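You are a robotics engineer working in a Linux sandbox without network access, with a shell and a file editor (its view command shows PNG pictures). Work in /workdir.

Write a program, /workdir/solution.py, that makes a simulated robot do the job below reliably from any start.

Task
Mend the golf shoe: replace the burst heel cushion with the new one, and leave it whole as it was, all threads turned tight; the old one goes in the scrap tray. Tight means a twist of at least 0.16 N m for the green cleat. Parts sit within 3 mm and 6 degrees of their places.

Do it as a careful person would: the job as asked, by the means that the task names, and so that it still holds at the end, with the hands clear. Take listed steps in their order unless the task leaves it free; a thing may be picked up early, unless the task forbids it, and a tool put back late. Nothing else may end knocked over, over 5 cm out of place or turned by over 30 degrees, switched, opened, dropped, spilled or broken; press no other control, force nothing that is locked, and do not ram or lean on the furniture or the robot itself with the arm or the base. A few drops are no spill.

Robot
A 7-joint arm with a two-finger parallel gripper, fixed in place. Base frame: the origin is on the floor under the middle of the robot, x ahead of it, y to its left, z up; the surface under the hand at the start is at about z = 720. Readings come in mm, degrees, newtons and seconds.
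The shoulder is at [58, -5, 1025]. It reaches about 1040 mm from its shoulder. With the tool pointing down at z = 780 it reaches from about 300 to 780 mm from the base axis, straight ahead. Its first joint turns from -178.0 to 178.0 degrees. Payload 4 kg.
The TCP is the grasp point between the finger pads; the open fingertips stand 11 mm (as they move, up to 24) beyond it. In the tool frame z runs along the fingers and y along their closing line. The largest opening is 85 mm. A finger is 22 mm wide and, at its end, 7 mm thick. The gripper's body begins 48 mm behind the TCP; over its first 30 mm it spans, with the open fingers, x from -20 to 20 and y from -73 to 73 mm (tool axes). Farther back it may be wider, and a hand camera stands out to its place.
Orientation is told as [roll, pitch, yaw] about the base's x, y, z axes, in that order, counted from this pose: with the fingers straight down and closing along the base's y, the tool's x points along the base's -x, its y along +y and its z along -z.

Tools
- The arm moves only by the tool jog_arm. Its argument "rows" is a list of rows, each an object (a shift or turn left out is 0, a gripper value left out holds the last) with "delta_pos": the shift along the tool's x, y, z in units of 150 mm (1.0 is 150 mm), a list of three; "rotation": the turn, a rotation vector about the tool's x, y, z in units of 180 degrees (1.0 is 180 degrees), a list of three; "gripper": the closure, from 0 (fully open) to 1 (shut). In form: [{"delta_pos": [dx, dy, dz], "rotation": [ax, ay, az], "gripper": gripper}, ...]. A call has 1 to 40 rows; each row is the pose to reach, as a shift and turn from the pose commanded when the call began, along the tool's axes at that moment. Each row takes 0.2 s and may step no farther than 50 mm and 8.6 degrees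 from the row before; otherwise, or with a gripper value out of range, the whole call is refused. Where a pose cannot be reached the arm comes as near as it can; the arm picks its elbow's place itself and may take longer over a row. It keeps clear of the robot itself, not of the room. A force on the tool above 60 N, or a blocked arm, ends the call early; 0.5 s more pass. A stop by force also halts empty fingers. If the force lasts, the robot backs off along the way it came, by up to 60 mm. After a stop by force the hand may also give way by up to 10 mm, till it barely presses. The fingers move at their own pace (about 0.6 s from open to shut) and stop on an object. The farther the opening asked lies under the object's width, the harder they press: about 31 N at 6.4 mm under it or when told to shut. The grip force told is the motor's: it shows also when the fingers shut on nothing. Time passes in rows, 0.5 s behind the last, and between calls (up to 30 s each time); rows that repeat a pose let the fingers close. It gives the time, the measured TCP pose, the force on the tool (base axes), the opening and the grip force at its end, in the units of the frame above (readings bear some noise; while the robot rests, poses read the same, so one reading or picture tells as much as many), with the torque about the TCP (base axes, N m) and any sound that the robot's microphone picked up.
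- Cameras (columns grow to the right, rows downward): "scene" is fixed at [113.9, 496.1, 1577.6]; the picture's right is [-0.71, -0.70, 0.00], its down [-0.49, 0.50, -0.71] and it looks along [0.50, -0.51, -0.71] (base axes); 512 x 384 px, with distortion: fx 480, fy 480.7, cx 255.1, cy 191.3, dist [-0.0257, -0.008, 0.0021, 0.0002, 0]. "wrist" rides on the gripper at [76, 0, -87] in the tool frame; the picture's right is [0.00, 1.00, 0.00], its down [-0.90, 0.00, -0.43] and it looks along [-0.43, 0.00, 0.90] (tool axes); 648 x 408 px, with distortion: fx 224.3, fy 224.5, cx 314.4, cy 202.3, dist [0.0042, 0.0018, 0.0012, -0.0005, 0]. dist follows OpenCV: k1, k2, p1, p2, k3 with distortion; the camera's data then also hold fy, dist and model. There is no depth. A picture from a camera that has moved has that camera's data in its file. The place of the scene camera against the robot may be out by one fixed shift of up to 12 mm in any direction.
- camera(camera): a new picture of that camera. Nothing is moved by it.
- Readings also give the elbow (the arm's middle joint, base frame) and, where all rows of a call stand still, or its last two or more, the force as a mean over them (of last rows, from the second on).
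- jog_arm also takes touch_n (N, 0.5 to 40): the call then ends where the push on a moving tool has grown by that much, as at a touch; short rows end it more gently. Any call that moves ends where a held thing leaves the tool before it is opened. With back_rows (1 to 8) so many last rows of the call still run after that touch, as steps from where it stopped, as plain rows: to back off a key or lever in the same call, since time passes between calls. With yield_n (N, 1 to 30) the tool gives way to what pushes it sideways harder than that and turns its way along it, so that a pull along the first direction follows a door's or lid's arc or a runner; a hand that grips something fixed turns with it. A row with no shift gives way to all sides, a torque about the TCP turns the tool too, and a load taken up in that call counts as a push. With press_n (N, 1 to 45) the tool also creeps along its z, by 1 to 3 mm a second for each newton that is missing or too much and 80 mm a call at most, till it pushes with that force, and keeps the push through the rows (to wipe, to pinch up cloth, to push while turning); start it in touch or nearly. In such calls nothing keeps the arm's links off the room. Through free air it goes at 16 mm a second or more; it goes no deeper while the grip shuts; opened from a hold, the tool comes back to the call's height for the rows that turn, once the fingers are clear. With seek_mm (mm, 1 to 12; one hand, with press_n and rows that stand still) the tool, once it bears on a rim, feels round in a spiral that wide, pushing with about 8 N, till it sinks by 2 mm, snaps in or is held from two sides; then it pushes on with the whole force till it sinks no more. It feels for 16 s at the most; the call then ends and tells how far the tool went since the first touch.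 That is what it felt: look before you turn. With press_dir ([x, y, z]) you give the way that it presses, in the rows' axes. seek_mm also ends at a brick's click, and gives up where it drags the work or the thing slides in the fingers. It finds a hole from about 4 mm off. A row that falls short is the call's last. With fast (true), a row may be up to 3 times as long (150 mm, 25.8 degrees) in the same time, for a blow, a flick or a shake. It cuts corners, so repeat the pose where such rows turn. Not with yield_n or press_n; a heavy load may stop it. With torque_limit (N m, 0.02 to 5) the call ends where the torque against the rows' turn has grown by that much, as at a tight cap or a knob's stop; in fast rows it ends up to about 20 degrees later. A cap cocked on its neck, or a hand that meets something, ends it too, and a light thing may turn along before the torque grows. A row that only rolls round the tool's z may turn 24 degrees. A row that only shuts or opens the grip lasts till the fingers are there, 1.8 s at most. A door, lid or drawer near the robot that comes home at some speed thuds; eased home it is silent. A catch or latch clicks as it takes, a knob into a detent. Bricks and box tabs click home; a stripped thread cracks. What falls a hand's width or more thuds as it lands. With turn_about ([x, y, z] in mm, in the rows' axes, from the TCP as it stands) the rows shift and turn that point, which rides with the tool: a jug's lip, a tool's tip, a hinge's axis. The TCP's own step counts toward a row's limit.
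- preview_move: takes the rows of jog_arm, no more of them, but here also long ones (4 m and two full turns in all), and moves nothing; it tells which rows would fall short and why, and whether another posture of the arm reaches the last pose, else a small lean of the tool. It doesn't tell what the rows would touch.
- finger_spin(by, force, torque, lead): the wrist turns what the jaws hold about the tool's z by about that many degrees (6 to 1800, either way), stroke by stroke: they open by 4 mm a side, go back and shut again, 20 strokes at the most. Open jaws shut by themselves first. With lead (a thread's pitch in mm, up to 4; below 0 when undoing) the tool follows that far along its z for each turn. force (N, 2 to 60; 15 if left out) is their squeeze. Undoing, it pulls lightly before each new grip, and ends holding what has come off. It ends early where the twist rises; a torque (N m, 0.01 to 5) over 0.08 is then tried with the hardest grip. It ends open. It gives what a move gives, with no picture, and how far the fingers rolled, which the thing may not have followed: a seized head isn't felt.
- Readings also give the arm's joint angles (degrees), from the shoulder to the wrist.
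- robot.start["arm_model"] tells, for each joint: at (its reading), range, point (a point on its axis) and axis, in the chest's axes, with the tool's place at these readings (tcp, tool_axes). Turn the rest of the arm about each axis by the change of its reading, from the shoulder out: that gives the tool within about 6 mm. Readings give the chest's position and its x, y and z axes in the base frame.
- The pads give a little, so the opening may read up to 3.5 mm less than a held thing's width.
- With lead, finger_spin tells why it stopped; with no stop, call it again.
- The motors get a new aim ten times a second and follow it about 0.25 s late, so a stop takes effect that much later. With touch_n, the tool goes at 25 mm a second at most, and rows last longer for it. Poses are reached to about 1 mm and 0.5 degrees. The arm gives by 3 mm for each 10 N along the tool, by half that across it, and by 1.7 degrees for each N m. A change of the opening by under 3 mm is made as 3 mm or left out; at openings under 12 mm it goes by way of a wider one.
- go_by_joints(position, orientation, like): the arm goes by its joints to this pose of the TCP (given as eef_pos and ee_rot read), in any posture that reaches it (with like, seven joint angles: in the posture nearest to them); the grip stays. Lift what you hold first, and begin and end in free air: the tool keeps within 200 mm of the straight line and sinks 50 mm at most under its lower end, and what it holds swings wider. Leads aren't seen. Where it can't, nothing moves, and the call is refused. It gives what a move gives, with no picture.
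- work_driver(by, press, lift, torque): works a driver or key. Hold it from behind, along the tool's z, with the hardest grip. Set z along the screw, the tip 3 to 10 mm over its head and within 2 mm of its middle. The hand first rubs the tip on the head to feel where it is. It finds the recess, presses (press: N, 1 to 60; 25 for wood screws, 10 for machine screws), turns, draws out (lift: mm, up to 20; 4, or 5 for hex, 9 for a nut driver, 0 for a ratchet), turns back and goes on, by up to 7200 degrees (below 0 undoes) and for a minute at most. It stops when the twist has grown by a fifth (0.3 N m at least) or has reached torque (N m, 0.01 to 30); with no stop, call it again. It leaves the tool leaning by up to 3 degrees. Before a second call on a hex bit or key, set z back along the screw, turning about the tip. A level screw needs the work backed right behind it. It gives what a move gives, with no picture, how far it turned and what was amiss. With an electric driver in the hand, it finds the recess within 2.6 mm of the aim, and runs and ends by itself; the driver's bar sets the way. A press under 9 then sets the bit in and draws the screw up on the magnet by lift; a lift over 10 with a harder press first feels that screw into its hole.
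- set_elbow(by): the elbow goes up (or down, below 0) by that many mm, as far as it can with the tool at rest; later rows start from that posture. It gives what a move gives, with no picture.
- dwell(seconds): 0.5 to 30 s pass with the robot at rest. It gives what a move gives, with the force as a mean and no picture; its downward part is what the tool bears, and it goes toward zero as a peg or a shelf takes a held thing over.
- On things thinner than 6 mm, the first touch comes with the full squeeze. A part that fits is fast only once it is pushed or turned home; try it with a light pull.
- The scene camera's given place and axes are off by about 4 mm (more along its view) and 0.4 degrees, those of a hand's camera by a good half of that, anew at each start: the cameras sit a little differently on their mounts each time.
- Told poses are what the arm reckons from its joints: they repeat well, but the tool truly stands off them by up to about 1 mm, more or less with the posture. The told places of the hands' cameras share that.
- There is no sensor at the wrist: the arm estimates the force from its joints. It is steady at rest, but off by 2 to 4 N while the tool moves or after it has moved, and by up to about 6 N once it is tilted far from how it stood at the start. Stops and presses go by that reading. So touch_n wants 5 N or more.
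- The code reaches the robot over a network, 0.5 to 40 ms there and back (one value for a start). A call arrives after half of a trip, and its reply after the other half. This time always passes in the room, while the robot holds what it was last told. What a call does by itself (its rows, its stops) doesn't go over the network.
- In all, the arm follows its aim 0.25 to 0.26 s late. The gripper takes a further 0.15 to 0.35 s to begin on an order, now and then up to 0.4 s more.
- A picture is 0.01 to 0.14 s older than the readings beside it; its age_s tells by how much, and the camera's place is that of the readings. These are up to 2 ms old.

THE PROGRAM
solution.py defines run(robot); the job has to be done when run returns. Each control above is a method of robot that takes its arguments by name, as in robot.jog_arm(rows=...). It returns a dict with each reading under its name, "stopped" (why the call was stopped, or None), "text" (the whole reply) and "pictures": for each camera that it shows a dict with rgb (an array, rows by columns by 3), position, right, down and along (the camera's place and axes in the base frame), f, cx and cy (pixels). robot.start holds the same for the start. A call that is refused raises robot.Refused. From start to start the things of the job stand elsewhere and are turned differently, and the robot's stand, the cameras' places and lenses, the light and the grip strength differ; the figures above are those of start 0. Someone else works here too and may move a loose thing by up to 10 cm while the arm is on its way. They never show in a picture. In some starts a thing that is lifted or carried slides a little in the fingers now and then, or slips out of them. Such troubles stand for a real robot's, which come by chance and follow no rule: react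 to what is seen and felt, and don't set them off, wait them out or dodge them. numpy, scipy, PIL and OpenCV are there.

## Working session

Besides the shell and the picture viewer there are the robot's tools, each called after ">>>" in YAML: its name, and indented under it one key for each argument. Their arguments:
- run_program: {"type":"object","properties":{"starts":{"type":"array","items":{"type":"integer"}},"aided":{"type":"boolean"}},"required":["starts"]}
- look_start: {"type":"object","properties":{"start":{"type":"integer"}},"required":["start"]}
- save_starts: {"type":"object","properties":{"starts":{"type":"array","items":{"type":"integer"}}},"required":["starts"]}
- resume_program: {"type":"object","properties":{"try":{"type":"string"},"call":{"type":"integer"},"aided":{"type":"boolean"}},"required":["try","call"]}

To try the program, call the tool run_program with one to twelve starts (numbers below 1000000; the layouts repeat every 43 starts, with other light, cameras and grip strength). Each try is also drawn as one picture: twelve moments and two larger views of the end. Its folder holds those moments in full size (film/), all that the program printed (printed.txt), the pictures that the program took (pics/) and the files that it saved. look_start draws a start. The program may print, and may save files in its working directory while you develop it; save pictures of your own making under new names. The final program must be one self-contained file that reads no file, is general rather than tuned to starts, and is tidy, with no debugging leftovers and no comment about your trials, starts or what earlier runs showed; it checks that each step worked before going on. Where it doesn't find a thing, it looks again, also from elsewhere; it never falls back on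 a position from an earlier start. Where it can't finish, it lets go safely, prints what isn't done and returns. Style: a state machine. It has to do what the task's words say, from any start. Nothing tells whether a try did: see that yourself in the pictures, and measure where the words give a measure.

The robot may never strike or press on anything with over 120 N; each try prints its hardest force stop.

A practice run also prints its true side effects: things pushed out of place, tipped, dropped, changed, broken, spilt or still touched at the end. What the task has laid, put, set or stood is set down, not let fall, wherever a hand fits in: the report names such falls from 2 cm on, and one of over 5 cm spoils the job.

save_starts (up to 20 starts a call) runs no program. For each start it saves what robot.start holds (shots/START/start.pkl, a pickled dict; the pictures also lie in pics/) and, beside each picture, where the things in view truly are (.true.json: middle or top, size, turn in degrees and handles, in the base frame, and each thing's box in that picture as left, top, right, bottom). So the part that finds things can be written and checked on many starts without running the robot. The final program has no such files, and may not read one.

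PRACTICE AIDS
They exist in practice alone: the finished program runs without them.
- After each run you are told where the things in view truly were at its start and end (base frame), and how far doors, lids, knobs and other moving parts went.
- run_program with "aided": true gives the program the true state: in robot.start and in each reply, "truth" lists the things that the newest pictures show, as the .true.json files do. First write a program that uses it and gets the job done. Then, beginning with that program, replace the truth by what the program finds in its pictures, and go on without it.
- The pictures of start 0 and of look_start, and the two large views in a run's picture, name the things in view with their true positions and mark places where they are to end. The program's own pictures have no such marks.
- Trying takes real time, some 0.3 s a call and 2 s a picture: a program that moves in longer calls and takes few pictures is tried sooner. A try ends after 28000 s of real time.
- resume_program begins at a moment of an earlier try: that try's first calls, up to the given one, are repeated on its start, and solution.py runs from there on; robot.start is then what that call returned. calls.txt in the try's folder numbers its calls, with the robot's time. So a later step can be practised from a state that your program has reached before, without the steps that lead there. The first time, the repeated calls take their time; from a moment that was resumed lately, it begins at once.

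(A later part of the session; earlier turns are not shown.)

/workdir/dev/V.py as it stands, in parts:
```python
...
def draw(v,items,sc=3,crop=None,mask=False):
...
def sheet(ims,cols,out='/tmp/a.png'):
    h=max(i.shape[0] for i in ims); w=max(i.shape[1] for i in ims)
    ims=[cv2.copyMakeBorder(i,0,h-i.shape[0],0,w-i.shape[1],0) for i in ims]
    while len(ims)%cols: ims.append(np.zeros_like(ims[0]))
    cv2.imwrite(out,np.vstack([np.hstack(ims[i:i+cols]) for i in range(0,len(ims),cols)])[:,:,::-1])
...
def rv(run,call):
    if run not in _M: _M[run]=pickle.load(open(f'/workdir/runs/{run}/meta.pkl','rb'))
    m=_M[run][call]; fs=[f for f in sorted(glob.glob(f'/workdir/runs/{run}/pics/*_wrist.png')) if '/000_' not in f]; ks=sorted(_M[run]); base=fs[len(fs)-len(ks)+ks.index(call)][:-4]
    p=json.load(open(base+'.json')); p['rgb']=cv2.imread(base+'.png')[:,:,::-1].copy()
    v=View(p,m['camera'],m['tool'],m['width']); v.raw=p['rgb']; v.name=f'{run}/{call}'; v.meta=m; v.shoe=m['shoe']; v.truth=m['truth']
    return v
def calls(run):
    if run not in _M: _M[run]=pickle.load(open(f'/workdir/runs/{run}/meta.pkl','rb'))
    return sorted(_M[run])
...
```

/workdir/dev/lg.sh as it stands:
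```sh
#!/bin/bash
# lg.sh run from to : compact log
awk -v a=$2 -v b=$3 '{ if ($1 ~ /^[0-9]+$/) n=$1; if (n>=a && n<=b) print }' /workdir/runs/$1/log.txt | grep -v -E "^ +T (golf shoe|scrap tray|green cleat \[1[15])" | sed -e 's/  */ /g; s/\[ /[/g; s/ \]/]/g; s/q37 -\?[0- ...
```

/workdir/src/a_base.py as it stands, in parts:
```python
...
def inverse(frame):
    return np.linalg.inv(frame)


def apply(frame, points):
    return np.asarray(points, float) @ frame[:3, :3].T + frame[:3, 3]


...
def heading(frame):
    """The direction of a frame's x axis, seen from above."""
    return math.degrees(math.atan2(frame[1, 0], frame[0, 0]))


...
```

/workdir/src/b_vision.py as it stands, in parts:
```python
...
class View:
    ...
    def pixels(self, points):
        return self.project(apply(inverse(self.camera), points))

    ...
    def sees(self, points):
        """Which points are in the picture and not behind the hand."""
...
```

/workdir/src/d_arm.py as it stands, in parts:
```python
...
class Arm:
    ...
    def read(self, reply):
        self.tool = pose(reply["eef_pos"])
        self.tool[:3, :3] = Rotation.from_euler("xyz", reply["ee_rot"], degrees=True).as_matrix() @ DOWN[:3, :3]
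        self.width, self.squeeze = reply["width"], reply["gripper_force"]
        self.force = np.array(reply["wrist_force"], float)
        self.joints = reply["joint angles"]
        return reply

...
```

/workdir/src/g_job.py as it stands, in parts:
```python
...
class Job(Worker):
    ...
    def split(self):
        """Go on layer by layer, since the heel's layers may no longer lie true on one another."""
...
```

>>> run_program:
  starts: [26,31,5,28,13,8,12,22,33,1,16,20]
  aided: true

```text
start 26: the program ran to its end; ended at 1084 s after 549 calls; force stops 0; side effects: none; picture: runs/019_start26/film.png
truly, at the start (base frame, mm): new cushion middle [412.0, -500.0, 738.0], turned -22.0 degrees; orange heel wedge middle [601.0, -366.0, 868.0], turned -135.0 degrees; grey shank plate middle [586.0, -382.0, 881.0], turned -135.0 degrees; black heel tread middle [601.0, -366.0, 882.0], turned -135.0 degrees; green cleat middle [504.0, -433.0, 882.0], turned -135.0 degrees; green cleat middle [531.0, -459.0, 882.0], turned -135.0 degrees; green cleat middle [487.0, -476.0, 882.0], turned -135.0 degrees; green cleat middle [622.0, -344.0, 892.0], turned -135.0 degrees; green cleat middle [578.0, -388.0, 892.0], turned -135.0 degrees; scrap tray top [784.0, -217.0, 734.0], turned -135.0 degrees
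truly, at the end (base frame, mm): orange heel wedge middle [601.0, -368.0, 868.0], turned -135.0 degrees; grey shank plate middle [431.0, -349.0, 736.0], turned 45.0 degrees; black heel tread middle [698.0, -85.0, 734.0], turned -135.0 degrees; green cleat middle [504.0, -433.0, 882.0], turned -135.0 degrees; green cleat middle [531.0, -460.0, 882.0], turned -135.0 degrees; green cleat middle [487.0, -476.0, 882.0], turned -135.0 degrees; green cleat middle [544.0, -237.0, 736.0], turned 44.0 degrees; green cleat middle [511.0, -270.0, 736.0], turned 45.0 degrees; golf shoe middle [554.0, -412.0, 813.0], turned -135.0 degrees; golf shoe board middle [529.0, -387.0, 725.0], turned -135.0 degrees; scrap tray middle [784.0, -218.0, 742.0], turned -135.0 degrees
Stopped: no headway in the state 'insert'.
Not done: fit the shank plate.
Not done: fit the heel tread.
Not done: fit the front heel cleat.
Not done: fit the rear heel cleat.
Not done: tighten the front heel cleat.
Not done: tighten the rear heel cleat.
Not done: look in the tray for the burst cushion.
Not done: look over the heel's three layers.
find_shoe uns par | uns par | loc app recover loc app par DROP recover loc split loc app loc app app par | loc app par | loc app | app scrap check_scrap | loc app par app ins | app ins | app ins ins par app ins ins par app ins ins par app ins ins par app ins ins par app real 2024

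start 31: the program ran to its end; ended at 1041 s after 561 calls; force stops 0; side effects: none; picture: runs/019_start31/film.png
truly, at the start (base frame, mm): new cushion middle [691.0, -475.0, 738.0], turned 113.0 degrees; orange heel wedge middle [684.0, -184.0, 868.0], turned -90.0 degrees; grey shank plate middle [684.0, -206.0, 881.0], turned -90.0 degrees; black heel tread middle [684.0, -184.0, 882.0], turned -90.0 degrees; green cleat middle [662.0, -300.0, 882.0], turned -90.0 degrees; green cleat middle [700.0, -300.0, 882.0], turned -90.0 degrees; green cleat middle [681.0, -342.0, 882.0], turned -90.0 degrees; green cleat middle [683.0, -154.0, 892.0], turned -90.0 degrees; green cleat middle [683.0, -216.0, 892.0], turned -90.0 degrees; scrap tray top [708.0, 50.0, 734.0], turned -90.0 degrees
truly, at the end (base frame, mm): orange heel wedge middle [684.0, -185.0, 868.0], turned -90.0 degrees; grey shank plate middle [684.0, -207.0, 881.0], turned -90.0 degrees; black heel tread middle [684.0, -185.0, 882.0], turned -90.0 degrees; green cleat middle [662.0, -300.0, 882.0], turned -90.0 degrees; green cleat middle [700.0, -300.0, 882.0], turned -90.0 degrees; green cleat middle [681.0, -342.0, 882.0], turned -90.0 degrees; green cleat middle [549.0, -229.0, 742.0], turned -69.0 degrees; green cleat middle [683.0, -216.0, 892.0], turned 54.0 degrees; burst heel cushion middle [709.0, 51.0, 742.0], turned -90.0 degrees; scrap tray top [708.0, 50.0, 734.0], turned -90.0 degrees; golf shoe middle [683.0, -249.0, 813.0], turned -90.0 degrees; golf shoe board middle [648.0, -250.0, 725.0], turned -90.0 degrees; scrap tray middle [708.0, 50.0, 742.0], turned -90.0 degrees
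Stopped: the rear heel cleat is not to be found.
Not done: fit the rear heel cleat.
Not done: tighten the front heel cleat.
Not done: tighten the rear heel cleat.
Not done: look in the tray for the burst cushion.
Not done: look over the heel's three layers.
find_shoe uns par | uns par | loc app par DROP recover loc split loc app par | loc app par | loc app | app scrap check_scrap | loc app par app ins | app ins | app loc app loc app loc app loc app loc app par app ins ins par app ins par app ins | app ins | app ins scr | app ins DROP recover loc real 1909

start 5: the program ran to its end; ended at 1054 s after 556 calls; force stops 0; side effects: none; picture: runs/019_start5/film.png
truly, at the start (base frame, mm): new cushion middle [554.0, -215.0, 738.0], turned 7.0 degrees; orange heel wedge middle [634.0, 16.0, 868.0], turned -90.0 degrees; grey shank plate middle [634.0, -6.0, 881.0], turned -90.0 degrees; black heel tread middle [634.0, 16.0, 882.0], turned -90.0 degrees; green cleat middle [612.0, -100.0, 882.0], turned -90.0 degrees; green cleat middle [650.0, -100.0, 882.0], turned -90.0 degrees; green cleat middle [631.0, -142.0, 882.0], turned -90.0 degrees; green cleat middle [633.0, 46.0, 892.0], turned -90.0 degrees; green cleat middle [633.0, -16.0, 892.0], turned -90.0 degrees; scrap tray top [658.0, 250.0, 734.0], turned -90.0 degrees; golf shoe middle [633.0, -49.0, 813.0], turned -90.0 degrees
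truly, at the end (base frame, mm): orange heel wedge middle [634.0, 16.0, 868.0], turned -90.0 degrees; grey shank plate middle [503.0, -104.0, 736.0], turned 90.0 degrees; black heel tread middle [505.0, 295.0, 734.0], turned -90.0 degrees; green cleat middle [612.0, -100.0, 882.0], turned -90.0 degrees; green cleat middle [650.0, -100.0, 882.0], turned -90.0 degrees; green cleat middle [631.0, -142.0, 882.0], turned -90.0 degrees; green cleat middle [502.0, 68.0, 736.0], turned 90.0 degrees; green cleat middle [503.0, 8.0, 736.0], turned 90.0 degrees; burst heel cushion middle [658.0, 250.0, 742.0], turned -89.0 degrees; scrap tray top [658.0, 250.0, 734.0], turned -90.0 degrees; golf shoe middle [633.0, -50.0, 813.0], turned -90.0 degrees; golf shoe board middle [598.0, -50.0, 725.0], turned -90.0 degrees; scrap tray middle [658.0, 250.0, 742.0], turned -90.0 degrees
Stopped: no headway in the state 'insert'.
Not done: fit the shank plate.
Not done: fit the heel tread.
Not done: fit the front heel cleat.
Not done: fit the rear heel cleat.
Not done: tighten the front heel cleat.
Not done: tighten the rear heel cleat.
Not done: look in the tray for the burst cushion.
Not done: look over the heel's three layers.
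find_shoe uns par | uns par | loc app par DROP recover loc split loc app par | loc app par | loc app | app scrap check_scrap | loc app par app loc app app par app ins | app ins | app ins ins par par par app ins ins par app ins ins par app ins ins par app ins ins par app real 1966

start 28: the program ran to its end; ended at 563 s after 219 calls; force stops 0; side effects: none; picture: runs/019_start28/film.png
truly, at the start (base frame, mm): new cushion middle [653.0, -9.0, 738.0], turned -178.0 degrees; orange heel wedge middle [634.0, 216.0, 868.0], turned -90.0 degrees; grey shank plate middle [634.0, 194.0, 881.0], turned -90.0 degrees; black heel tread middle [634.0, 216.0, 882.0], turned -90.0 degrees; green cleat middle [612.0, 100.0, 882.0], turned -90.0 degrees; green cleat middle [650.0, 100.0, 882.0], turned -90.0 degrees; green cleat middle [631.0, 58.0, 882.0], turned -90.0 degrees; green cleat middle [633.0, 246.0, 892.0], turned -90.0 degrees; green cleat middle [633.0, 184.0, 892.0], turned -90.0 degrees; scrap tray top [658.0, 450.0, 734.0], turned -90.0 degrees
truly, at the end (base frame, mm): new cushion middle [653.0, -9.0, 738.0], turned -178.0 degrees; orange heel wedge middle [562.0, 174.0, 750.0], turned -92.0 degrees; grey shank plate middle [523.0, 152.0, 747.0], turned -90.0 degrees; black heel tread middle [517.0, 173.0, 746.0], turned -90.0 degrees; green cleat middle [612.0, 100.0, 882.0], turned -90.0 degrees; green cleat middle [650.0, 100.0, 882.0], turned -90.0 degrees; green cleat middle [631.0, 58.0, 882.0], turned -90.0 degrees; green cleat middle [504.0, 267.0, 736.0], turned 90.0 degrees; green cleat middle [496.0, 222.0, 736.0], turned 73.0 degrees; burst heel cushion middle [633.0, 215.0, 864.0], turned -90.0 degrees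; scrap tray top [658.0, 450.0, 734.0], turned -90.0 degrees; golf shoe middle [633.0, 151.0, 813.0], turned -90.0 degrees; golf shoe board middle [598.0, 150.0, 725.0], turned -90.0 degrees; scrap tray middle [658.0, 450.0, 742.0], turned -90.0 degrees
Stopped: no headway in the state 'approach'.
Not done: set aside the heel tread.
Not done: set aside the shank plate.
Not done: set aside the heel wedge.
Not done: scrap the burst cushion.
Not done: fit the new cushion.
Not done: fit the heel wedge.
Not done: fit the shank plate.
Not done: fit the heel tread.
Not done: fit the front heel cleat.
Not done: fit the rear heel cleat.
Not done: tighten the front heel cleat.
Not done: tighten the rear heel cleat.
Not done: look in the tray for the burst cushion.
Not done: look over the heel's three layers.
find_shoe uns par | uns par | loc app par DROP recover loc split loc app loc app app loc app loc app app loc app loc app loc app loc app real 950

start 13: the program ran to its end; ended at 506 s after 224 calls; force stops 0; side effects: none; picture: runs/019_start13/film.png
truly, at the start (base frame, mm): new cushion middle [636.0, -122.0, 738.0], turned 19.0 degrees; orange heel wedge middle [634.0, 116.0, 868.0], turned -90.0 degrees; grey shank plate middle [634.0, 94.0, 881.0], turned -90.0 degrees; black heel tread middle [634.0, 116.0, 882.0], turned -90.0 degrees; green cleat middle [612.0, 0.0, 882.0], turned -90.0 degrees; green cleat middle [650.0, 0.0, 882.0], turned -90.0 degrees; green cleat middle [631.0, -42.0, 882.0], turned -90.0 degrees; green cleat middle [633.0, 146.0, 892.0], turned -90.0 degrees; green cleat middle [633.0, 84.0, 892.0], turned -90.0 degrees; scrap tray top [658.0, 350.0, 734.0], turned -90.0 degrees
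truly, at the end (base frame, mm): new cushion middle [632.0, 115.0, 864.0], turned 90.0 degrees; orange heel wedge middle [529.0, 50.0, 745.0], turned -102.0 degrees; grey shank plate middle [486.0, 21.0, 736.0], turned -85.0 degrees; black heel tread middle [488.0, 39.0, 734.0], turned -89.0 degrees; green cleat middle [612.0, 0.0, 882.0], turned -90.0 degrees; green cleat middle [650.0, 0.0, 882.0], turned -90.0 degrees; green cleat middle [631.0, -42.0, 882.0], turned -90.0 degrees; green cleat middle [503.0, 168.0, 736.0], turned 90.0 degrees; green cleat middle [503.0, 107.0, 736.0], turned 90.0 degrees; burst heel cushion middle [658.0, 351.0, 742.0], turned -90.0 degrees; scrap tray top [658.0, 350.0, 734.0], turned -90.0 degrees; golf shoe middle [633.0, 51.0, 813.0], turned -90.0 degrees; golf shoe board middle [598.0, 50.0, 725.0], turned -90.0 degrees; leaflet middle [875.0, -242.0, 853.0], turned -90.0 degrees; scrap tray middle [658.0, 350.0, 742.0], turned -90.0 degrees
Stopped: the heel tread is not to be found.
Not done: set aside the heel tread.
Not done: set aside the shank plate.
Not done: set aside the heel wedge.
Not done: fit the heel wedge.
Not done: fit the shank plate.
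Not done: fit the heel tread.
Not done: fit the front heel cleat.
Not done: fit the rear heel cleat.
Not done: tighten the front heel cleat.
Not done: tighten the rear heel cleat.
Not done: look in the tray for the burst cushion.
Not done: look over the heel's three layers.
find_shoe uns par | uns par | loc app par par | app scrap check_scrap | loc app par app ins | app ins DROP recover loc split loc real 1068

start 8: the program ran to its end; ended at 1296 s after 620 calls; force stops 0; side effects: none; picture: runs/019_start8/film.png
truly, at the start (base frame, mm): new cushion middle [652.0, -316.0, 738.0], turned -105.0 degrees; orange heel wedge middle [684.0, -34.0, 868.0], turned -90.0 degrees; grey shank plate middle [684.0, -56.0, 881.0], turned -90.0 degrees; black heel tread middle [684.0, -34.0, 882.0], turned -90.0 degrees; green cleat middle [662.0, -150.0, 882.0], turned -90.0 degrees; green cleat middle [700.0, -150.0, 882.0], turned -90.0 degrees; green cleat middle [681.0, -192.0, 882.0], turned -90.0 degrees; green cleat middle [683.0, -4.0, 892.0], turned -90.0 degrees; green cleat middle [683.0, -66.0, 892.0], turned -90.0 degrees; scrap tray top [708.0, 200.0, 734.0], turned -90.0 degrees; golf shoe middle [683.0, -99.0, 813.0], turned -90.0 degrees; golf shoe board middle [648.0, -100.0, 725.0], turned -90.0 degrees
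truly, at the end (base frame, mm): orange heel wedge middle [684.0, -34.0, 868.0], turned -90.0 degrees; grey shank plate middle [684.0, -57.0, 881.0], turned -91.0 degrees; black heel tread middle [684.0, -36.0, 882.0], turned -91.0 degrees; green cleat middle [662.0, -150.0, 882.0], turned -90.0 degrees; green cleat middle [700.0, -150.0, 882.0], turned -90.0 degrees; green cleat middle [681.0, -192.0, 882.0], turned -90.0 degrees; green cleat middle [683.0, -4.0, 892.0], turned 49.0 degrees; green cleat middle [683.0, -66.0, 892.0], turned 51.0 degrees; burst heel cushion middle [707.0, 201.0, 742.0], turned -90.0 degrees; scrap tray top [708.0, 200.0, 734.0], turned -90.0 degrees; golf shoe middle [683.0, -100.0, 813.0], turned -90.0 degrees; golf shoe board middle [648.0, -100.0, 725.0], turned -90.0 degrees; scrap tray middle [708.0, 200.0, 742.0], turned -90.0 degrees; leaflet middle [912.0, -368.0, 853.0], turned -89.0 degrees
The shoe is mended, and the burst cushion lies in the scrap tray.
find_shoe uns par | uns par | loc app par | app scrap check_scrap | loc app ins | app ins DROP recover loc split loc app par | loc app par | loc app par | app ins | app ins ins par app ins par recover loc app ins par app ins ins par app ins ins par app ins | app ins | app ins scr | app ins scr | scr | scr | check_scrap | inspect | real 2508

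start 12: the program ran to its end; ended at 1100 s after 592 calls; force stops 0; side effects: none; picture: runs/019_start12/film.png
truly, at the start (base frame, mm): new cushion middle [582.0, -325.0, 738.0], turned 177.0 degrees; orange heel wedge middle [634.0, -84.0, 868.0], turned -90.0 degrees; grey shank plate middle [634.0, -106.0, 881.0], turned -90.0 degrees; black heel tread middle [634.0, -84.0, 882.0], turned -90.0 degrees; green cleat middle [612.0, -200.0, 882.0], turned -90.0 degrees; green cleat middle [650.0, -200.0, 882.0], turned -90.0 degrees; green cleat middle [631.0, -242.0, 882.0], turned -90.0 degrees; green cleat middle [633.0, -54.0, 892.0], turned -90.0 degrees; green cleat middle [633.0, -116.0, 892.0], turned -90.0 degrees; scrap tray top [658.0, 150.0, 734.0], turned -90.0 degrees; golf shoe middle [633.0, -149.0, 813.0], turned -90.0 degrees
truly, at the end (base frame, mm): new cushion middle [633.0, -85.0, 864.0], turned -90.0 degrees; orange heel wedge middle [771.0, -121.0, 734.0], turned 41.0 degrees; grey shank plate middle [502.0, -192.0, 736.0], turned 90.0 degrees; black heel tread middle [505.0, 194.0, 734.0], turned -91.0 degrees; green cleat middle [612.0, -200.0, 882.0], turned -90.0 degrees; green cleat middle [650.0, -200.0, 882.0], turned -90.0 degrees; green cleat middle [631.0, -242.0, 882.0], turned -90.0 degrees; green cleat middle [503.0, -33.0, 736.0], turned 90.0 degrees; green cleat middle [502.0, -81.0, 736.0], turned 89.0 degrees; burst heel cushion middle [658.0, 150.0, 742.0], turned -90.0 degrees; scrap tray top [658.0, 150.0, 734.0], turned -90.0 degrees; golf shoe middle [633.0, -149.0, 813.0], turned -90.0 degrees; golf shoe board middle [598.0, -150.0, 725.0], turned -90.0 degrees; scrap tray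 middle [658.0, 150.0, 742.0], turned -90.0 degrees
Stopped: no headway in the state 'insert'.
Not done: fit the shank plate.
Not done: fit the heel tread.
Not done: fit the front heel cleat.
Not done: fit the rear heel cleat.
Not done: tighten the front heel cleat.
Not done: tighten the rear heel cleat.
Not done: look in the tray for the burst cushion.
Not done: look over the heel's three layers.
find_shoe uns par | uns par | loc app par | app scrap check_scrap | loc app loc app par app ins | app ins DROP recover loc split loc app par | loc app par | loc app | app ins | app ins ins par app ins ins par app ins ins par app ins ins par app ins loc app loc app par app ins par app real 1976

start 22: the program ran to its end; ended at 881 s after 363 calls; force stops 0; side effects: none; picture: runs/019_start22/film.png
truly, at the start (base frame, mm): new cushion middle [700.0, -117.0, 738.0], turned 55.0 degrees; orange heel wedge middle [634.0, 116.0, 868.0], turned -90.0 degrees; grey shank plate middle [634.0, 94.0, 881.0], turned -90.0 degrees; black heel tread middle [634.0, 116.0, 882.0], turned -90.0 degrees; green cleat middle [612.0, 0.0, 882.0], turned -90.0 degrees; green cleat middle [650.0, 0.0, 882.0], turned -90.0 degrees; green cleat middle [631.0, -42.0, 882.0], turned -90.0 degrees; green cleat middle [633.0, 146.0, 892.0], turned -90.0 degrees; green cleat middle [633.0, 84.0, 892.0], turned -90.0 degrees; scrap tray top [658.0, 350.0, 734.0], turned -90.0 degrees; golf shoe middle [633.0, 51.0, 813.0], turned -90.0 degrees
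truly, at the end (base frame, mm): orange heel wedge middle [635.0, 115.0, 868.0], turned -90.0 degrees; grey shank plate middle [635.0, 93.0, 881.0], turned -90.0 degrees; black heel tread middle [635.0, 115.0, 882.0], turned -90.0 degrees; green cleat middle [612.0, 0.0, 882.0], turned -90.0 degrees; green cleat middle [650.0, 0.0, 882.0], turned -90.0 degrees; green cleat middle [631.0, -42.0, 882.0], turned -90.0 degrees; green cleat middle [633.0, 146.0, 892.0], turned 138.0 degrees; green cleat middle [633.0, 84.0, 892.0], turned 50.0 degrees; burst heel cushion middle [659.0, 352.0, 742.0], turned -89.0 degrees; scrap tray top [658.0, 350.0, 734.0], turned -90.0 degrees; golf shoe middle [633.0, 51.0, 813.0], turned -90.0 degrees; golf shoe board middle [598.0, 50.0, 725.0], turned -90.0 degrees; scrap tray middle [658.0, 350.0, 742.0], turned -90.0 degrees; leaflet middle [871.0, -180.0, 853.0], turned -88.0 degrees
The shoe is mended, and the burst cushion lies in the scrap tray.
find_shoe uns par DROP recover loc app app par | uns par DROP recover loc app par | loc app par | app scrap check_scrap | loc app par recover loc app loc app ins | app ins | app ins scr | app ins scr | scr | scr | check_scrap | inspect | real 1869

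start 33: the program ran to its end; ended at 856 s after 359 calls; force stops 0; side effects: none; picture: runs/019_start33/film.png
truly, at the start (base frame, mm): new cushion middle [701.0, -121.0, 738.0], turned 135.0 degrees; orange heel wedge middle [634.0, 116.0, 868.0], turned -90.0 degrees; grey shank plate middle [634.0, 94.0, 881.0], turned -90.0 degrees; black heel tread middle [634.0, 116.0, 882.0], turned -90.0 degrees; green cleat middle [612.0, 0.0, 882.0], turned -90.0 degrees; green cleat middle [650.0, 0.0, 882.0], turned -90.0 degrees; green cleat middle [631.0, -42.0, 882.0], turned -90.0 degrees; green cleat middle [633.0, 146.0, 892.0], turned -90.0 degrees; green cleat middle [633.0, 84.0, 892.0], turned -90.0 degrees; scrap tray top [658.0, 350.0, 734.0], turned -90.0 degrees; golf shoe middle [633.0, 51.0, 813.0], turned -90.0 degrees; golf shoe board middle [598.0, 50.0, 725.0], turned -90.0 degrees
truly, at the end (base frame, mm): orange heel wedge middle [635.0, 115.0, 868.0], turned -90.0 degrees; grey shank plate middle [635.0, 93.0, 881.0], turned -90.0 degrees; black heel tread middle [635.0, 115.0, 882.0], turned -90.0 degrees; green cleat middle [612.0, 0.0, 882.0], turned -90.0 degrees; green cleat middle [650.0, 0.0, 882.0], turned -90.0 degrees; green cleat middle [631.0, -42.0, 882.0], turned -90.0 degrees; green cleat middle [633.0, 146.0, 892.0], turned 53.0 degrees; green cleat middle [633.0, 84.0, 892.0], turned 47.0 degrees; burst heel cushion middle [661.0, 352.0, 742.0], turned -90.0 degrees; scrap tray top [658.0, 350.0, 734.0], turned -90.0 degrees; golf shoe middle [633.0, 51.0, 813.0], turned -90.0 degrees; golf shoe board middle [598.0, 50.0, 725.0], turned -90.0 degrees; scrap tray middle [658.0, 350.0, 742.0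], turned -90.0 degrees; leaflet middle [876.0, -190.0, 853.0], turned -91.0 degrees
The shoe is mended, and the burst cushion lies in the scrap tray.
find_shoe uns par | uns par | loc app par | app scrap check_scrap | loc app par DROP recover loc app app ins | app ins | app ins DROP recover loc app par app ins scr | app loc app ins scr | scr | scr | check_scrap | inspect | real 1809

start 1: the program ran to its end; ended at 500 s after 240 calls; force stops 1, the hardest at 60 N; side effects: none; picture: runs/019_start1/film.png
truly, at the start (base frame, mm): new cushion middle [609.0, -248.0, 738.0], turned 176.0 degrees; orange heel wedge middle [634.0, 16.0, 868.0], turned -90.0 degrees; grey shank plate middle [634.0, -6.0, 881.0], turned -90.0 degrees; black heel tread middle [634.0, 16.0, 882.0], turned -90.0 degrees; green cleat middle [612.0, -100.0, 882.0], turned -90.0 degrees; green cleat middle [650.0, -100.0, 882.0], turned -90.0 degrees; green cleat middle [631.0, -142.0, 882.0], turned -90.0 degrees; green cleat middle [633.0, 46.0, 892.0], turned -90.0 degrees; green cleat middle [633.0, -16.0, 892.0], turned -90.0 degrees; scrap tray top [658.0, 250.0, 734.0], turned -90.0 degrees
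truly, at the end (base frame, mm): new cushion middle [609.0, -248.0, 738.0], turned 176.0 degrees; orange heel wedge middle [548.0, -44.0, 746.0], turned -93.0 degrees; grey shank plate middle [500.0, -52.0, 745.0], turned -102.0 degrees; black heel tread middle [410.0, -38.0, 724.0], turned -88.0 degrees; green cleat middle [612.0, -100.0, 882.0], turned -90.0 degrees; green cleat middle [650.0, -100.0, 882.0], turned -90.0 degrees; green cleat middle [631.0, -142.0, 882.0], turned -90.0 degrees; green cleat middle [503.0, 67.0, 736.0], turned 90.0 degrees; green cleat middle [491.0, 20.0, 736.0], turned 97.0 degrees; burst heel cushion middle [633.0, 15.0, 864.0], turned -90.0 degrees; scrap tray top [658.0, 250.0, 734.0], turned -90.0 degrees; golf shoe middle [633.0, -49.0, 813.0], turned -90.0 degrees; golf shoe board middle [598.0, -50.0, 725.0], turned -90.0 degrees
Stopped: no headway in the state 'locate'.
Not done: set aside the heel tread.
Not done: set aside the shank plate.
Not done: set aside the heel wedge.
Not done: scrap the burst cushion.
Not done: fit the new cushion.
Not done: fit the heel wedge.
Not done: fit the shank plate.
Not done: fit the heel tread.
Not done: fit the front heel cleat.
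Not done: fit the rear heel cleat.
Not done: tighten the front heel cleat.
Not done: tighten the rear heel cleat.
Not done: look in the tray for the burst cushion.
Not done: look over the heel's three layers.
find_shoe uns par | uns par | loc app par DROP recover loc split loc app loc app loc app loc app loc app loc app loc app loc app loc app loc app real 975

start 16: the program ran to its end; ended at 575 s after 248 calls; force stops 0; side effects: golf burst was dropped, not set down; picture: runs/019_start16/film.png
truly, at the start (base frame, mm): new cushion middle [575.0, -242.0, 738.0], turned -122.0 degrees; orange heel wedge middle [634.0, 16.0, 868.0], turned -90.0 degrees; grey shank plate middle [634.0, -6.0, 881.0], turned -90.0 degrees; black heel tread middle [634.0, 16.0, 882.0], turned -90.0 degrees; green cleat middle [612.0, -100.0, 882.0], turned -90.0 degrees; green cleat middle [650.0, -100.0, 882.0], turned -90.0 degrees; green cleat middle [631.0, -142.0, 882.0], turned -90.0 degrees; green cleat middle [633.0, 46.0, 892.0], turned -90.0 degrees; green cleat middle [633.0, -16.0, 892.0], turned -90.0 degrees; scrap tray top [658.0, 250.0, 734.0], turned -90.0 degrees; golf shoe middle [633.0, -49.0, 813.0], turned -90.0 degrees
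truly, at the end (base frame, mm): new cushion middle [575.0, -242.0, 738.0], turned -122.0 degrees; grey shank plate middle [504.0, -98.0, 750.0], turned -90.0 degrees; black heel tread middle [504.0, -76.0, 751.0], turned -90.0 degrees; green cleat middle [612.0, -100.0, 882.0], turned -90.0 degrees; green cleat middle [650.0, -100.0, 882.0], turned -90.0 degrees; green cleat middle [631.0, -142.0, 882.0], turned -90.0 degrees; burst heel cushion middle [633.0, 130.0, 747.0], turned -56.0 degrees; scrap tray top [658.0, 250.0, 734.0], turned -90.0 degrees; golf shoe middle [633.0, -49.0, 813.0], turned -90.0 degrees; golf shoe board middle [598.0, -50.0, 725.0], turned -90.0 degrees; scrap tray middle [658.0, 250.0, 742.0], turned -90.0 degrees; leaflet middle [868.0, -345.0, 853.0], turned -92.0 degrees
Stopped: the burst cushion is not to be found.
Not done: scrap the burst cushion.
Not done: fit the new cushion.
Not done: fit the heel's three layers.
Not done: fit the front heel cleat.
Not done: fit the rear heel cleat.
Not done: tighten the front heel cleat.
Not done: tighten the rear heel cleat.
Not done: look in the tray for the burst cushion.
Not done: look over the heel's three layers.
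find_shoe uns par DROP recover loc app par | uns par DROP recover loc app loc app par | loc app par | app scrap DROP recover loc app loc app loc real 1056

start 20: the program ran to its end; ended at 1630 s after 536 calls; force stops 0; side effects: none; picture: runs/019_start20/film.png
truly, at the start (base frame, mm): new cushion middle [637.0, -353.0, 738.0], turned -176.0 degrees; orange heel wedge middle [634.0, -84.0, 868.0], turned -90.0 degrees; grey shank plate middle [634.0, -106.0, 881.0], turned -90.0 degrees; black heel tread middle [634.0, -84.0, 882.0], turned -90.0 degrees; green cleat middle [612.0, -200.0, 882.0], turned -90.0 degrees; green cleat middle [650.0, -200.0, 882.0], turned -90.0 degrees; green cleat middle [631.0, -242.0, 882.0], turned -90.0 degrees; green cleat middle [633.0, -54.0, 892.0], turned -90.0 degrees; green cleat middle [633.0, -116.0, 892.0], turned -90.0 degrees; scrap tray top [658.0, 150.0, 734.0], turned -90.0 degrees
truly, at the end (base frame, mm): orange heel wedge middle [634.0, -85.0, 868.0], turned -90.0 degrees; grey shank plate middle [634.0, -105.0, 881.0], turned -90.0 degrees; black heel tread middle [634.0, -84.0, 882.0], turned -90.0 degrees; green cleat middle [612.0, -200.0, 882.0], turned -90.0 degrees; green cleat middle [650.0, -200.0, 882.0], turned -90.0 degrees; green cleat middle [631.0, -242.0, 882.0], turned -90.0 degrees; green cleat middle [503.0, -33.0, 736.0], turned 90.0 degrees; green cleat middle [502.0, -94.0, 736.0], turned 171.0 degrees; burst heel cushion middle [657.0, 153.0, 742.0], turned -90.0 degrees; scrap tray top [658.0, 150.0, 734.0], turned -90.0 degrees; golf shoe middle [633.0, -149.0, 813.0], turned -90.0 degrees; golf shoe board middle [598.0, -150.0, 725.0],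 turned -90.0 degrees; scrap tray middle [658.0, 150.0, 742.0], turned -90.0 degrees
Stopped: no headway in the state 'approach'.
Not done: fit the front heel cleat.
Not done: fit the rear heel cleat.
Not done: tighten the front heel cleat.
Not done: tighten the rear heel cleat.
Not done: look in the tray for the burst cushion.
Not done: look over the heel's three layers.
find_shoe uns par | uns par | loc app par | app scrap DROP recover loc app scrap check_scrap | loc app app loc app par app ins DROP recover loc app par app ins | app ins | app ins DROP recover loc app par app ins scr loc app uns par app ins scr loc app uns par app ins scr loc app uns par app ins scr loc app uns par real 3251
```

```bash
cd /workdir && f() { awk '/^== insert the shank/{p=1} p' runs/019_start$1/log.txt | grep -v picture | sed -e 's/  */ /g; s/\[ /[/g; s/ \]/]/g; s/q37 -\?[0-9]* //' | cut -c1-230 | head -$2; }; f 5 34; cat > /tmp/s.py <<'E'
exec(open('/workdir/dev/V.py').read())
import re
np.set_printoptions(precision=1,suppress=True)
for s in (26,31,5,8,12):
    r=f'019_start{s}'; L=open(f'/workdir/runs/{r}/log.txt').read().split('\n')
    n=0
    for i,l in enumerate(L):
        if l.startswith('== insert the shank'):
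            blk=[]
            for x in L[i+1:]:
                if x.startswith('=='): nxt=x.split()[1]; break
                blk.append(x)
            pics=[int(x.split()[0]) for x in blk if x.endswith('picture')]
            v=rv(r,pics[-1]); T={t['name']:t for t in v.truth if 'centre' in t}
            sh=[x.strip() for x in blk if 'see_hold' in x]; tz=[x for x in blk if "touch_n': 8" in x]
            if not tz: continue
            g=lambda x:np.array(re.findall(r'\[([^\]]*)\]',x)[0].split(),float)
            print(s,nxt,'shoe',v.shoe[:2,3],round(heading(v.shoe),1),sh[-1][14:],'tcp',[apply(inverse(v.shoe),g(x)) for x in tz],'true',apply(inverse(v.shoe),T['grey shank plate']['centre']),T['grey shank plate']['yaw'],'tool',apply(inverse(v.shoe),v.tool[:3,3]))
            n+=1
            if n>3: break
E
python3 /tmp/s.py | sed 's/array//g; s/  */ /g'
```

```text
== insert the shank plate (call 310, real 1150)
311 610s jog 5 [562.1 202.9 963.5] [0. 0. 89.9] F [-0.6 0.7 -0.6] w 12.0 43.0 -101 
312 612s jog 6 [541.3 -35.2 963.] [0. -0.2 89.9] F [-0.5 -0.9 -0.6] w 12.0 42.3 -74 
313 613s jog 1 [541.5 -34.9 963.] [0. -0.1 89.9] F [0.1 -1. -0.9] w 12.0 43.0 -74 
 watch_shoe True [631.79 15.03 859.25] -90.16
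 see_hold True [-64.27 0.46 -28.29 0.03 -4.41 0.87]
316 617s jog 20 [603.1 -46.9 938.2] [-0.2 3.1 -146.7] F [-1.3 -2.1 1.2] w 12.0 43.4 38 
317 620s jog 9 [630.3 -51.7 927.1] [-0.2 4.6 -91.3] F [-1.3 -0.7 1.7] w 12.0 43.4 89 
 see_hold True [-64.24 0.26 -29.6 -0.03 -2.41 -0.09]
319 620s jog 1 [631.6 -50.2 924.5] [0.1 2.4 -90.1] F [-0.7 -0.3 0.7] w 12.0 43.0 88 
320 624s jog 11 {'touch_n': 8} [631.6 -50.4 904.2] [0.2 1.9 -90.2] F [-0.2 0.1 0.6] w 12.0 43.0 87 stopped in row 11: TOUCH
321 641s jog 2 {'press_n': 10, 'seek_mm': 3} [631.6 -49.8 903.1] [0.7 1.9 -91.1] F [-12.4 0.8 10.6] w 12.0 42.6 86 the tool went since the first touch: [-0.2, 0.8, -0.8]
322 642s jog 3 {'touch_n': 8} [632.1 -50.1 903.2] [0.2 2.2 -90.6] F [-2. 0.1 2.2] w 12.0 43.2 87 stopped in row 3: TOUCH
323 644s jog 6 {'touch_n': 15} [631.8 -50. 932.5] [0. 2.7 -90.] F [-0.8 -0.4 0.8] w 12.0 42.7 88 
== insert the shank plate (call 323, real 1224)
324 644s jog 1 [631.7 -50. 963.7] [-0.1 2.7 -90.1] F [-1.8 0.1 0.8] w 12.0 42.6 89 
325 649s jog 20 [570.4 -40. 963.8] [0.2 0.6 145.7] F [-2.2 0.7 1.1] w 12.0 42.8 -25 
326 651s jog 9 [541.8 -34.9 964.2] [-0.2 0.2 89.7] F [-0.7 -0.9 0.4] w 12.0 43.0 -76 
327 652s jog 1 [541.9 -35.2 963.8] [-0.1 0.2 89.7] F [-0.7 -0.7 0.5] w 12.0 42.8 -76 
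 watch_shoe True [631.66 14.65 859.25] -90.16
 see_hold False [-64.31 0.36 -29.33 -0.04 -7.89 1.22]
== park the shank plate (call 329, real 1236)
 see_hold False [-65.02 0.35 -29.65 -0. -10.08 1.31]
331 653s jog 2 [503.6 -56.1 964.7] [-0.1 10.1 88.6] F [-0.3 -0.2 -0.2] w 12.0 42.7 -84 
332 655s jog 8 [504. -55.6 780.3] [-0.1 10.1 88.6] F [0.6 -0.4 0.1] w 12.0 42.6 -82 
333 657s jog 6 {'touch_n': 6.0} [502.7 -55.9 762.] [0. 10.1 88.6] F [-1.8 0.4 1.5] w 12.0 42.7 -81 stopped in row 6: TOUCH
334 658s jog 10 {'touch_n': 6.0} [502.8 -55.4 761.8] [0. 10. 88.7] F [-0.8 0.6 2.2] w 12.0 42.3 -81 stopped in row 3: TOUCH
335 660s jog 6 [502.7 -55.3 964.8] [-0.1 10. 88.6] F [0.2 0.1 -0.4] w 12.0 42.3 -84 
336 661s jog 2 [541.7 -35.8 964.2] [0. 0.2 89.8] F [-0.5 1.5 -1.3] w 12.0 42.8 -75 
337 662s jog 1 [542.2 -35.5 964.7] [-0.1 0.2 89.8] F [-0.9 2. -0.5] w 12.0 42.6 -75 
 watch_shoe True [631.52 14.64 859.25] -90.16
== park the shank plate (call 338, real 1253)
 see_hold False [-65.6 0.35 -30.49 0.06 -11.26 1.01]
340 663s jog 2 [502.9 -54.4 964.6] [-0.4 11.1 88.7] F [-2.1 -0.7 2.2] w 12.0 42.8 -85 
26 insert shoe [ 600.3 -366.2] -135.0 [-64.75 -0.12 -29.36 0.04 -2.83 -0.26] tcp [([65.8, 0.4, 45. ]), ([66. , -1.2, 43.7])] true [21.3 1.1 49.9] -136.0 tool [66.1 -0. 69.8]
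26 park shoe [ 599.9 -366. ] -135.0 [-64.68 -0.14 -31.34 -0.03 -4.48 -0.14] tcp [([67.2, 0.7, 44.5]), ([67.4, 0.2, 43.8])] true [21.8 0.8 49.9] -136.0 tool [67.3 -1.1 69. ]
26 insert shoe [ 600. -366.6] -135.0 [-63.93 -0.18 -29.28 0.04 -2.67 -0.04] tcp [([64.3, 0.3, 45.2]), ([65.2, -0.5, 44. ])] true [20.8 1. 50.9] -135.0 tool [63.9 -0.7 71.1]
26 park shoe [ 600.3 -366.7] -135.0 [-63.52 -0.26 -30.92 0.02 -3.81 0.09] tcp [([65.6, 0.3, 44.3]), ([65.6, -0.2, 44.1])] true [21.7 -0. 49.9] -136.0 tool [65.2 -1. 70.7]
31 insert shoe [ 682.9 -185.4] -90.3 [-64.57 0.3 -30.52 0.01 -3.45 -0.06] tcp [([65.6, -0.2, 45.8]), ([66.1, -0.4, 44.4])] true [21.7 -0.8 48.7] -91.0 tool [66.6 -2.2 67.7]
31 check_seat shoe [ 683. -185.1] -90.3 [-64.34 0.28 -29.11 -0.03 -1.07 -0.16] tcp [([64.9, 0.1, 44. ]), ([65.7, -0. , 42.9])] true [20.9 0.1 48.7] -91.0 tool [66.8 -1.4 67.7]
5 insert shoe [631.8 15. ] -90.2 [-64.24 0.26 -29.6 -0.03 -2.41 -0.09] tcp [([65.4, -0. , 45. ]), ([65.1, 0.5, 44. ])] true [22. 2.3 49.8] -91.0 tool [66.7 -1.3 67.9]
5 insert shoe [631.5 14.7] -90.2 [-64.21 0.24 -28.61 -0.04 -2.66 -0.08] tcp [([65.1, 0.2, 44.2]), ([65.3, -0.1, 43. ])] true [21.7 0.6 50.8] -91.0 tool [66.3 -2.3 67.8]
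5 insert shoe [631.6 14.7] -90.2 [-64.69 0.26 -29.12 -0.01 -2.57 -0.03] tcp [([65.8, -0.2, 44.6]), ([65.2, -1.2, 43.6])] true [22.7 1.4 49.8] -91.0 tool [67.6 -1.5 67.6]
5 park shoe [631.7 14.8] -90.2 [-64.71 0.21 -30.58 -0.04 -4.2 -0.07] tcp [([66.4, -0.6, 44.4]), ([65.8, 1.5, 44.1])] true [22.8 2.4 49.8] -91.0 tool [68.4 -0.8 67.2]
8 insert shoe [683.2 -34.5] -90.1 [-64.29 -0.02 -29.27 -0.01 -2.36 0.07] tcp [([64.9, 0. , 44.9]), ([64.7, -1.4, 44.8])] true [21.5 -0.1 47.7] -91.0 tool [65.8 -1.8 66.3]
8 park shoe [683.3 -34.7] -90.1 [-64.46 -0.01 -29.75 -0.03 -3.41 0.12] tcp [([65.7, -0.4, 45.4]), ([66.2, 0.7, 44.5])] true [24.3 0.7 48.7] -91.0 tool [69. -1.7 66.8]
8 park shoe [683. -34.9] -90.1 [-63.89 -0.08 -29.01 0.03 -1.91 -0.02] tcp [([65. , 0.6, 44.5]), ([64.9, 1. , 43.3])] true [21.1 1.1 49.7] -91.0 tool [64.9 -0.5 70. ]
8 insert shoe [683.3 -34.8] -90.1 [-64.61 0.1 -29.58 0.05 -2.85 0.07] tcp [([65.5, 0.1, 45.6]), ([65.5, -1.6, 43.9])] true [22.2 0.8 48.7] -91.0 tool [66.8 -1.3 67.3]
12 insert shoe [632.9 -84.6] -90.0 [-63.9 0.02 -29.14 -0.06 -1.78 -0.03] tcp [([65.2, 0.2, 44.8]), ([65.2, 1. , 43.8])] true [21.4 1.1 50.4] -90.0 tool [64.1 -0.4 72.3]
12 park shoe [633.2 -84.7] -90.0 [-64.17 -0.12 -30.12 -0.1 -3.32 -0.14] tcp [([65.3, 0.7, 44.3]), ([66. , -1. , 44.4])] true [22.3 1.9 50.4] -91.0 tool [66.2 -0.2 72.2]
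12 insert shoe [633. -84.4] -90.0 [-64.11 0.1 -28.49 -0.05 -1.99 -0.05] tcp [([65.1, -0.3, 44.6]), ([65.1, -1.6, 43.5])] true [21.6 2. 50.4] -91.0 tool [64.3 -0.1 71.8]
12 park shoe [632.8 -84.8] -90.0 [-63.91 -0.02 -30.11 -0.1 -3.67 0.03] tcp [([66. , -0. , 44.3]), ([65.5, -0. , 43.2])] true [22.2 1.2 49.4] -90.0 tool [66.2 -0.4 69.3]
```

```bash
cd /workdir && cat > /tmp/s.py <<'E'
exec(open('/workdir/dev/V.py').read())
np.set_printoptions(precision=0,suppress=True)
r='019_start12'; last=None
for k in calls(r):
    if k<330: continue
    v=rv(r,k); T={t['name'].split()[-1]:apply(inverse(v.shoe),t['centre']).round() for t in v.truth if 'centre' in t}
    w=T.get('wedge')
    if w is not None and (last is None or np.abs(w-last).max()>3): print(k,w,T.get('plate'),apply(inverse(v.shoe),v.tool[:3,3]),v.width); last=w
E
python3 /tmp/s.py; grep -n thud runs/019_start12/log.txt | cut -c1-100
```

```text
336 [0. 1. 7.] [ 106. -131. -125.] [  99. -166.  -31.] 24.2
409 [114. -90.  68.] [ 93. -90.  81.] [ 50. -90. 105.] 12.1
413 [  36.  137. -127.] [22.  1. 50.] [65. -0. 72.] 12.1
317:186 432s jog 4  [ 502.4 -174.8  966.3] [-0.1  0.1 89.9] F [ 1.4 -0.3 -1.1] w 80.3 0.1 q37 22 -59
```

```bash
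cd /workdir && dev/lg.sh 019_start12 395 425 170 | grep -v " T "
```

```text
395 picture
 watch_shoe True [633.1 -84.83 860.65] -90.04
396 picture
 see_hold True [-64.31 0.06 -28.25 -0.02 -1.47 0.17]
397 768s jog 20 [607.2 -146.2 942.1] [0. 0.9 -141.7] F [0.9 -0.1 -0.5] w 12.1 33.3 50 
398 771s jog 8 [632.4 -150.2 933.1] [0.3 1.6 -90.] F [1.3 0.7 -0.7] w 12.1 34.3 96 
399 picture
 see_hold True [-64.48 0.04 -28.47 -0.05 -1.75 -0.07]
400 771s jog 1 [633.7 -149.9 925.7] [-0.1 1.9 -90.1] F [1.9 0.7 -0.7] w 12.1 33.7 96 
401 774s jog 11 {'touch_n': 8} [633.5 -149.7 905.] [0.2 1.2 -90.] F [1.5 -0.2 0.4] w 12.1 33.4 96 row 11: TOUCH
402 792s jog 2 {'press_n': 10, 'seek_mm': 3} [633.1 -148.5 904.2] [1.4 0.6 -90.5] F [0. -3.6 7.9] w 12.1 33.3 95 the tool went since the first touch: [-0.4, 0.9, -0.7]
403 793s jog 3 {'touch_n': 8} [633.6 -148.7 904.3] [0.4 1.2 -89.9] F [0.5 -0.3 1.4] w 12.1 33.8 96 row 3: TOUCH
404 794s jog 6 {'touch_n': 15} [633.5 -150.3 933.1] [0.1 1.5 -89.9] F [1.1 -0.6 -1.2] w 12.1 33.9 96 
== insert the shank plate (call 404, real 1512)
405 795s jog 1 [633.2 -150.7 965.1] [0. 1.6 -89.9] F [1.6 1.2 -1.] w 12.1 33.7 97 
406 800s jog 20 [568.7 -138.7 965.6] [-0.2 0.2 141.3] F [0.6 0.2 0.3] w 12.1 33.7 -19 
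407 802s jog 8 [543.5 -134.8 966.4] [-0.1 -0.2 90.1] F [1.2 0. 0.5] w 12.1 33.3 -65 
408 802s jog 1 [543.2 -135. 965.9] [-0.1 -0.2 90.2] F [1.1 0. 0.3] w 12.1 33.4 -64 
409 picture
 watch_shoe True [632.97 -84.72 860.65] -90.04
410 picture
 see_hold True [-63.94 0.07 -29.19 -0.09 -2.48 0.3]
411 807s jog 20 [604.3 -145.7 942.3] [0.2 1.6 -146.2] F [-0.1 0.2 0.6] w 12.1 33.6 46 
412 809s jog 9 [632.6 -150.1 932.6] [0.1 2.3 -90.7] F [0.2 -1.1 -0.2] w 12.1 33.7 96 
413 picture
 see_hold True [-64.27 -0.06 -29.7 -0.13 -3.02 -0.02]
414 810s jog 1 [633. -150.5 925.] [0. 2.9 -90.3] F [1.4 -0.2 0.] w 12.1 33.7 97 
415 813s jog 11 {'touch_n': 8} [633.2 -150.5 904.9] [0. 2.9 -90.3] F [0.3 -0.7 0.7] w 12.1 33.6 96 row 11: TOUCH
416 830s jog 2 {'press_n': 10, 'seek_mm': 3} [631.6 -148.6 904.] [2.2 1.7 -89.2] F [6.3 -1.9 6.8] w 12.1 33.5 96 the tool went since the first touch: [-1.3, 1.8, -0.6]
417 832s jog 3 {'touch_n': 8} [632.1 -148.9 903.9] [0.5 2.4 -89.8] F [1.1 0.8 0.9] w 12.1 33.7 96 row 3: TOUCH
418 833s jog 6 {'touch_n': 15} [633. -150.2 933.4] [0.2 2.8 -89.7] F [1.1 -0.4 -0.7] w 12.1 34.1 97 
== park the shank plate (call 418, real 1594)
419 834s jog 1 [633.2 -150.5 965.6] [0.4 3.2 -89.7] F [1.4 0.7 -0.1] w 12.1 33.9 98 
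420 picture
 see_hold True [-64.44 -0.02 -30.69 -0.17 -5.95 -0.09]
421 839s jog 20 [543.8 -146.4 965.9] [0.3 4.9 145.9] F [0.6 -1. 0.2] w 12.1 34.0 -16 
422 841s jog 9 [503.2 -145. 966.] [0.4 5.8 90.3] F [2.1 0.4 0.4] w 12.1 33.9 -68 
423 843s jog 8 [503.2 -145.6 787.7] [0.5 5.8 90.1] F [1.9 -0.2 0.] w 12.1 34.1 -65 
424 845s jog 6 {'touch_n': 6.0} [502.9 -145.3 761.9] [0.1 6.1 90.1] F [1.2 -0.4 0.1] w 12.1 33.5 -65 
425 846s jog 8 {'touch_n': 6.0} [503.2 -145.3 760.6] [0.1 6.1 90.1] F [0.7 0.1 1.] w 12.1 33.5 -65 row 3: TOUCH
```

```bash
cd /workdir && grep -n -E "T green cleat|STAGED|feel_top|fin |^== (screw_on|unscrew|recover)" runs/019_start20/log.txt | grep -v -E "cleat \[ ?1[15]" | sed -e 's/  */ /g' | awk -F: '$1>330' | head -24 | cut -c1-330; cat > /tmp/s.py <<'E'
exec(open('/workdir/dev/V.py').read())
import re
ims=[]
def crop(v,p,h=40,sc=5):
    c=v.pixels(p); x=int(np.clip(c[0]-h,0,648-2*h)); y=int(np.clip(c[1]-h,0,408-2*h)); return draw(v,[],sc=sc,crop=(x,y,x+2*h,y+2*h))
for r,name,test in (('019_start20','green cleat',lambda t:t['tilt']>150),('019_start31','green cleat',lambda t:60<t['tilt']<120),('019_start16','burst heel cushion',lambda t:60<t['tilt']<120)):
    n=0
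    for k in calls(r):
        v=rv(r,k)
        for t in v.truth:
            if t['name']==name and 'centre' in t and test(t) and v.sees(np.array([t['centre']]))[0] and n<5:
                ims.append(crop(v,np.array(t['centre']))); n+=1; print(r,k,apply(inverse(v.shoe),t['centre']).round(),t['tilt'])
        if n>=5: break
sheet(ims,5)
E
python3 /tmp/s.py
```

```text
332:STAGED DROP ['fit', 'new', 'y-20'] [ 5.15 -20. 105.01]
334:== recover the new cushion (call 187, real 904)
345: T green cleat [ -50.9 -130.5 -124.4] 90.0 0
346: T green cleat [ 9.1 -130.4 -124.3] 89.0 0
427: feel_top -0.50
471: feel_top -0.10
496:STAGED DROP ['fit', 'front', 'y-45'] [ 35.72 -45. 105.05]
498:== recover the front heel cleat (call 284, real 1117)
509: T green cleat [ -50.9 -130.4 -124.4] 90.0 0
510: T green cleat [ 34. -97.3 -124.3] 63.0 180
583:== screw_on the front heel cleat (call 334, real 1201)
588:338 676s fin 0 {'by': 900, 'lead': 1.25, 'torque': 0.28} [ 632.4 -116.3 912.6] [ -0.3 0.2 -19.7] F [ 2.3 -0.5 0.2] w 35.6 0.0 q37 48 -166 fingers rolled: 830.0 strokes: 6
590:340 740s fin 0 {'by': 900, 'lead': 1.25, 'torque': 0.28} [ 632.2 -115.7 914. ] [ 0. 0.1 -9.9] F [ 0.6 -0.6 0.5] w 35.6 0.0 q37 44 -158 fingers rolled: 820.0 strokes: 6
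592:342 805s fin 0 {'by': 900, 'lead': 1.25, 'torque': 0.28} [ 633.6 -116. 913.4] [ -0.9 -0.4 -10.2] F [ 0.7 -0.7 0.7] w 36.3 0.1 q37 44 -158 fingers rolled: 820.0 strokes: 6
602: T green cleat [ -50.9 -130.5 -124.4] 90.0 0
603: T green cleat [32.9 -0.4 31.7] 18.0 180
626:== unscrew the front heel cleat (call 353, real 1619)
631:357 831s fin 0 {'by': -1800, 'lead': -1.25, 'torque': 0.6} [ 633.2 -115.3 918.7] [ 0.3 -0.2 -9.7] F [ 1. -0.3 -0.1] w 22.8 43.0 q37 -41 162 it has come off its thread and is still held fingers rolled: -260.0 strokes: 2
680:== screw_on the front heel cleat (call 390, real 1710)
685:394 936s fin 0 {'by': 900, 'lead': 1.25, 'torque': 0.28} [ 633.3 -115.3 914.5] [ -0.3 -0.3 -10.4] F [-0.3 0.1 -0.9] w 35.6 0.0 q37 43 -159 fingers rolled: 820.0 strokes: 6
687:396 1000s fin 0 {'by': 900, 'lead': 1.25, 'torque': 0.28} [ 633.8 -115.9 913.9] [ -0.2 -0.7 -10.1] F [ 0.8 -1.1 -0.3] w 34.6 0.0 q37 43 -158 fingers rolled: 820.0 strokes: 6
689:398 1064s fin 0 {'by': 900, 'lead': 1.25, 'torque': 0.28} [ 632.9 -115.2 913.9] [ -0.2 -0.7 -10.1] F [-0.5 0.3 0. ] w 35.3 0.0 q37 43 -158 fingers rolled: 820.0 strokes: 6
699: T green cleat [ -51. -130.5 -124.4] 90.0 0
700: T green cleat [31.8 -1.4 31.7] 68.0 180
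019_start20 289 [  34.  -97. -124.] 180
019_start20 291 [  34.  -97. -124.] 180
019_start20 298 [  34.  -97. -124.] 180
019_start20 301 [  34.  -97. -124.] 180
019_start20 305 [ 35. -97.  85.] 179
019_start31 529 [  45. -134. -118.] 90
019_start31 531 [  45. -134. -118.] 90
019_start31 533 [  45. -134. -118.] 90
019_start31 535 [  45. -134. -118.] 90
019_start31 539 [  45. -134. -118.] 90
019_start16 156 [-115.   -0. -114.] 90
019_start16 160 [-115.   -0. -114.] 90
019_start16 162 [-115.   -0. -114.] 90
019_start16 170 [-115.   -0. -114.] 90
019_start16 172 [-115.   -0. -114.] 90
```

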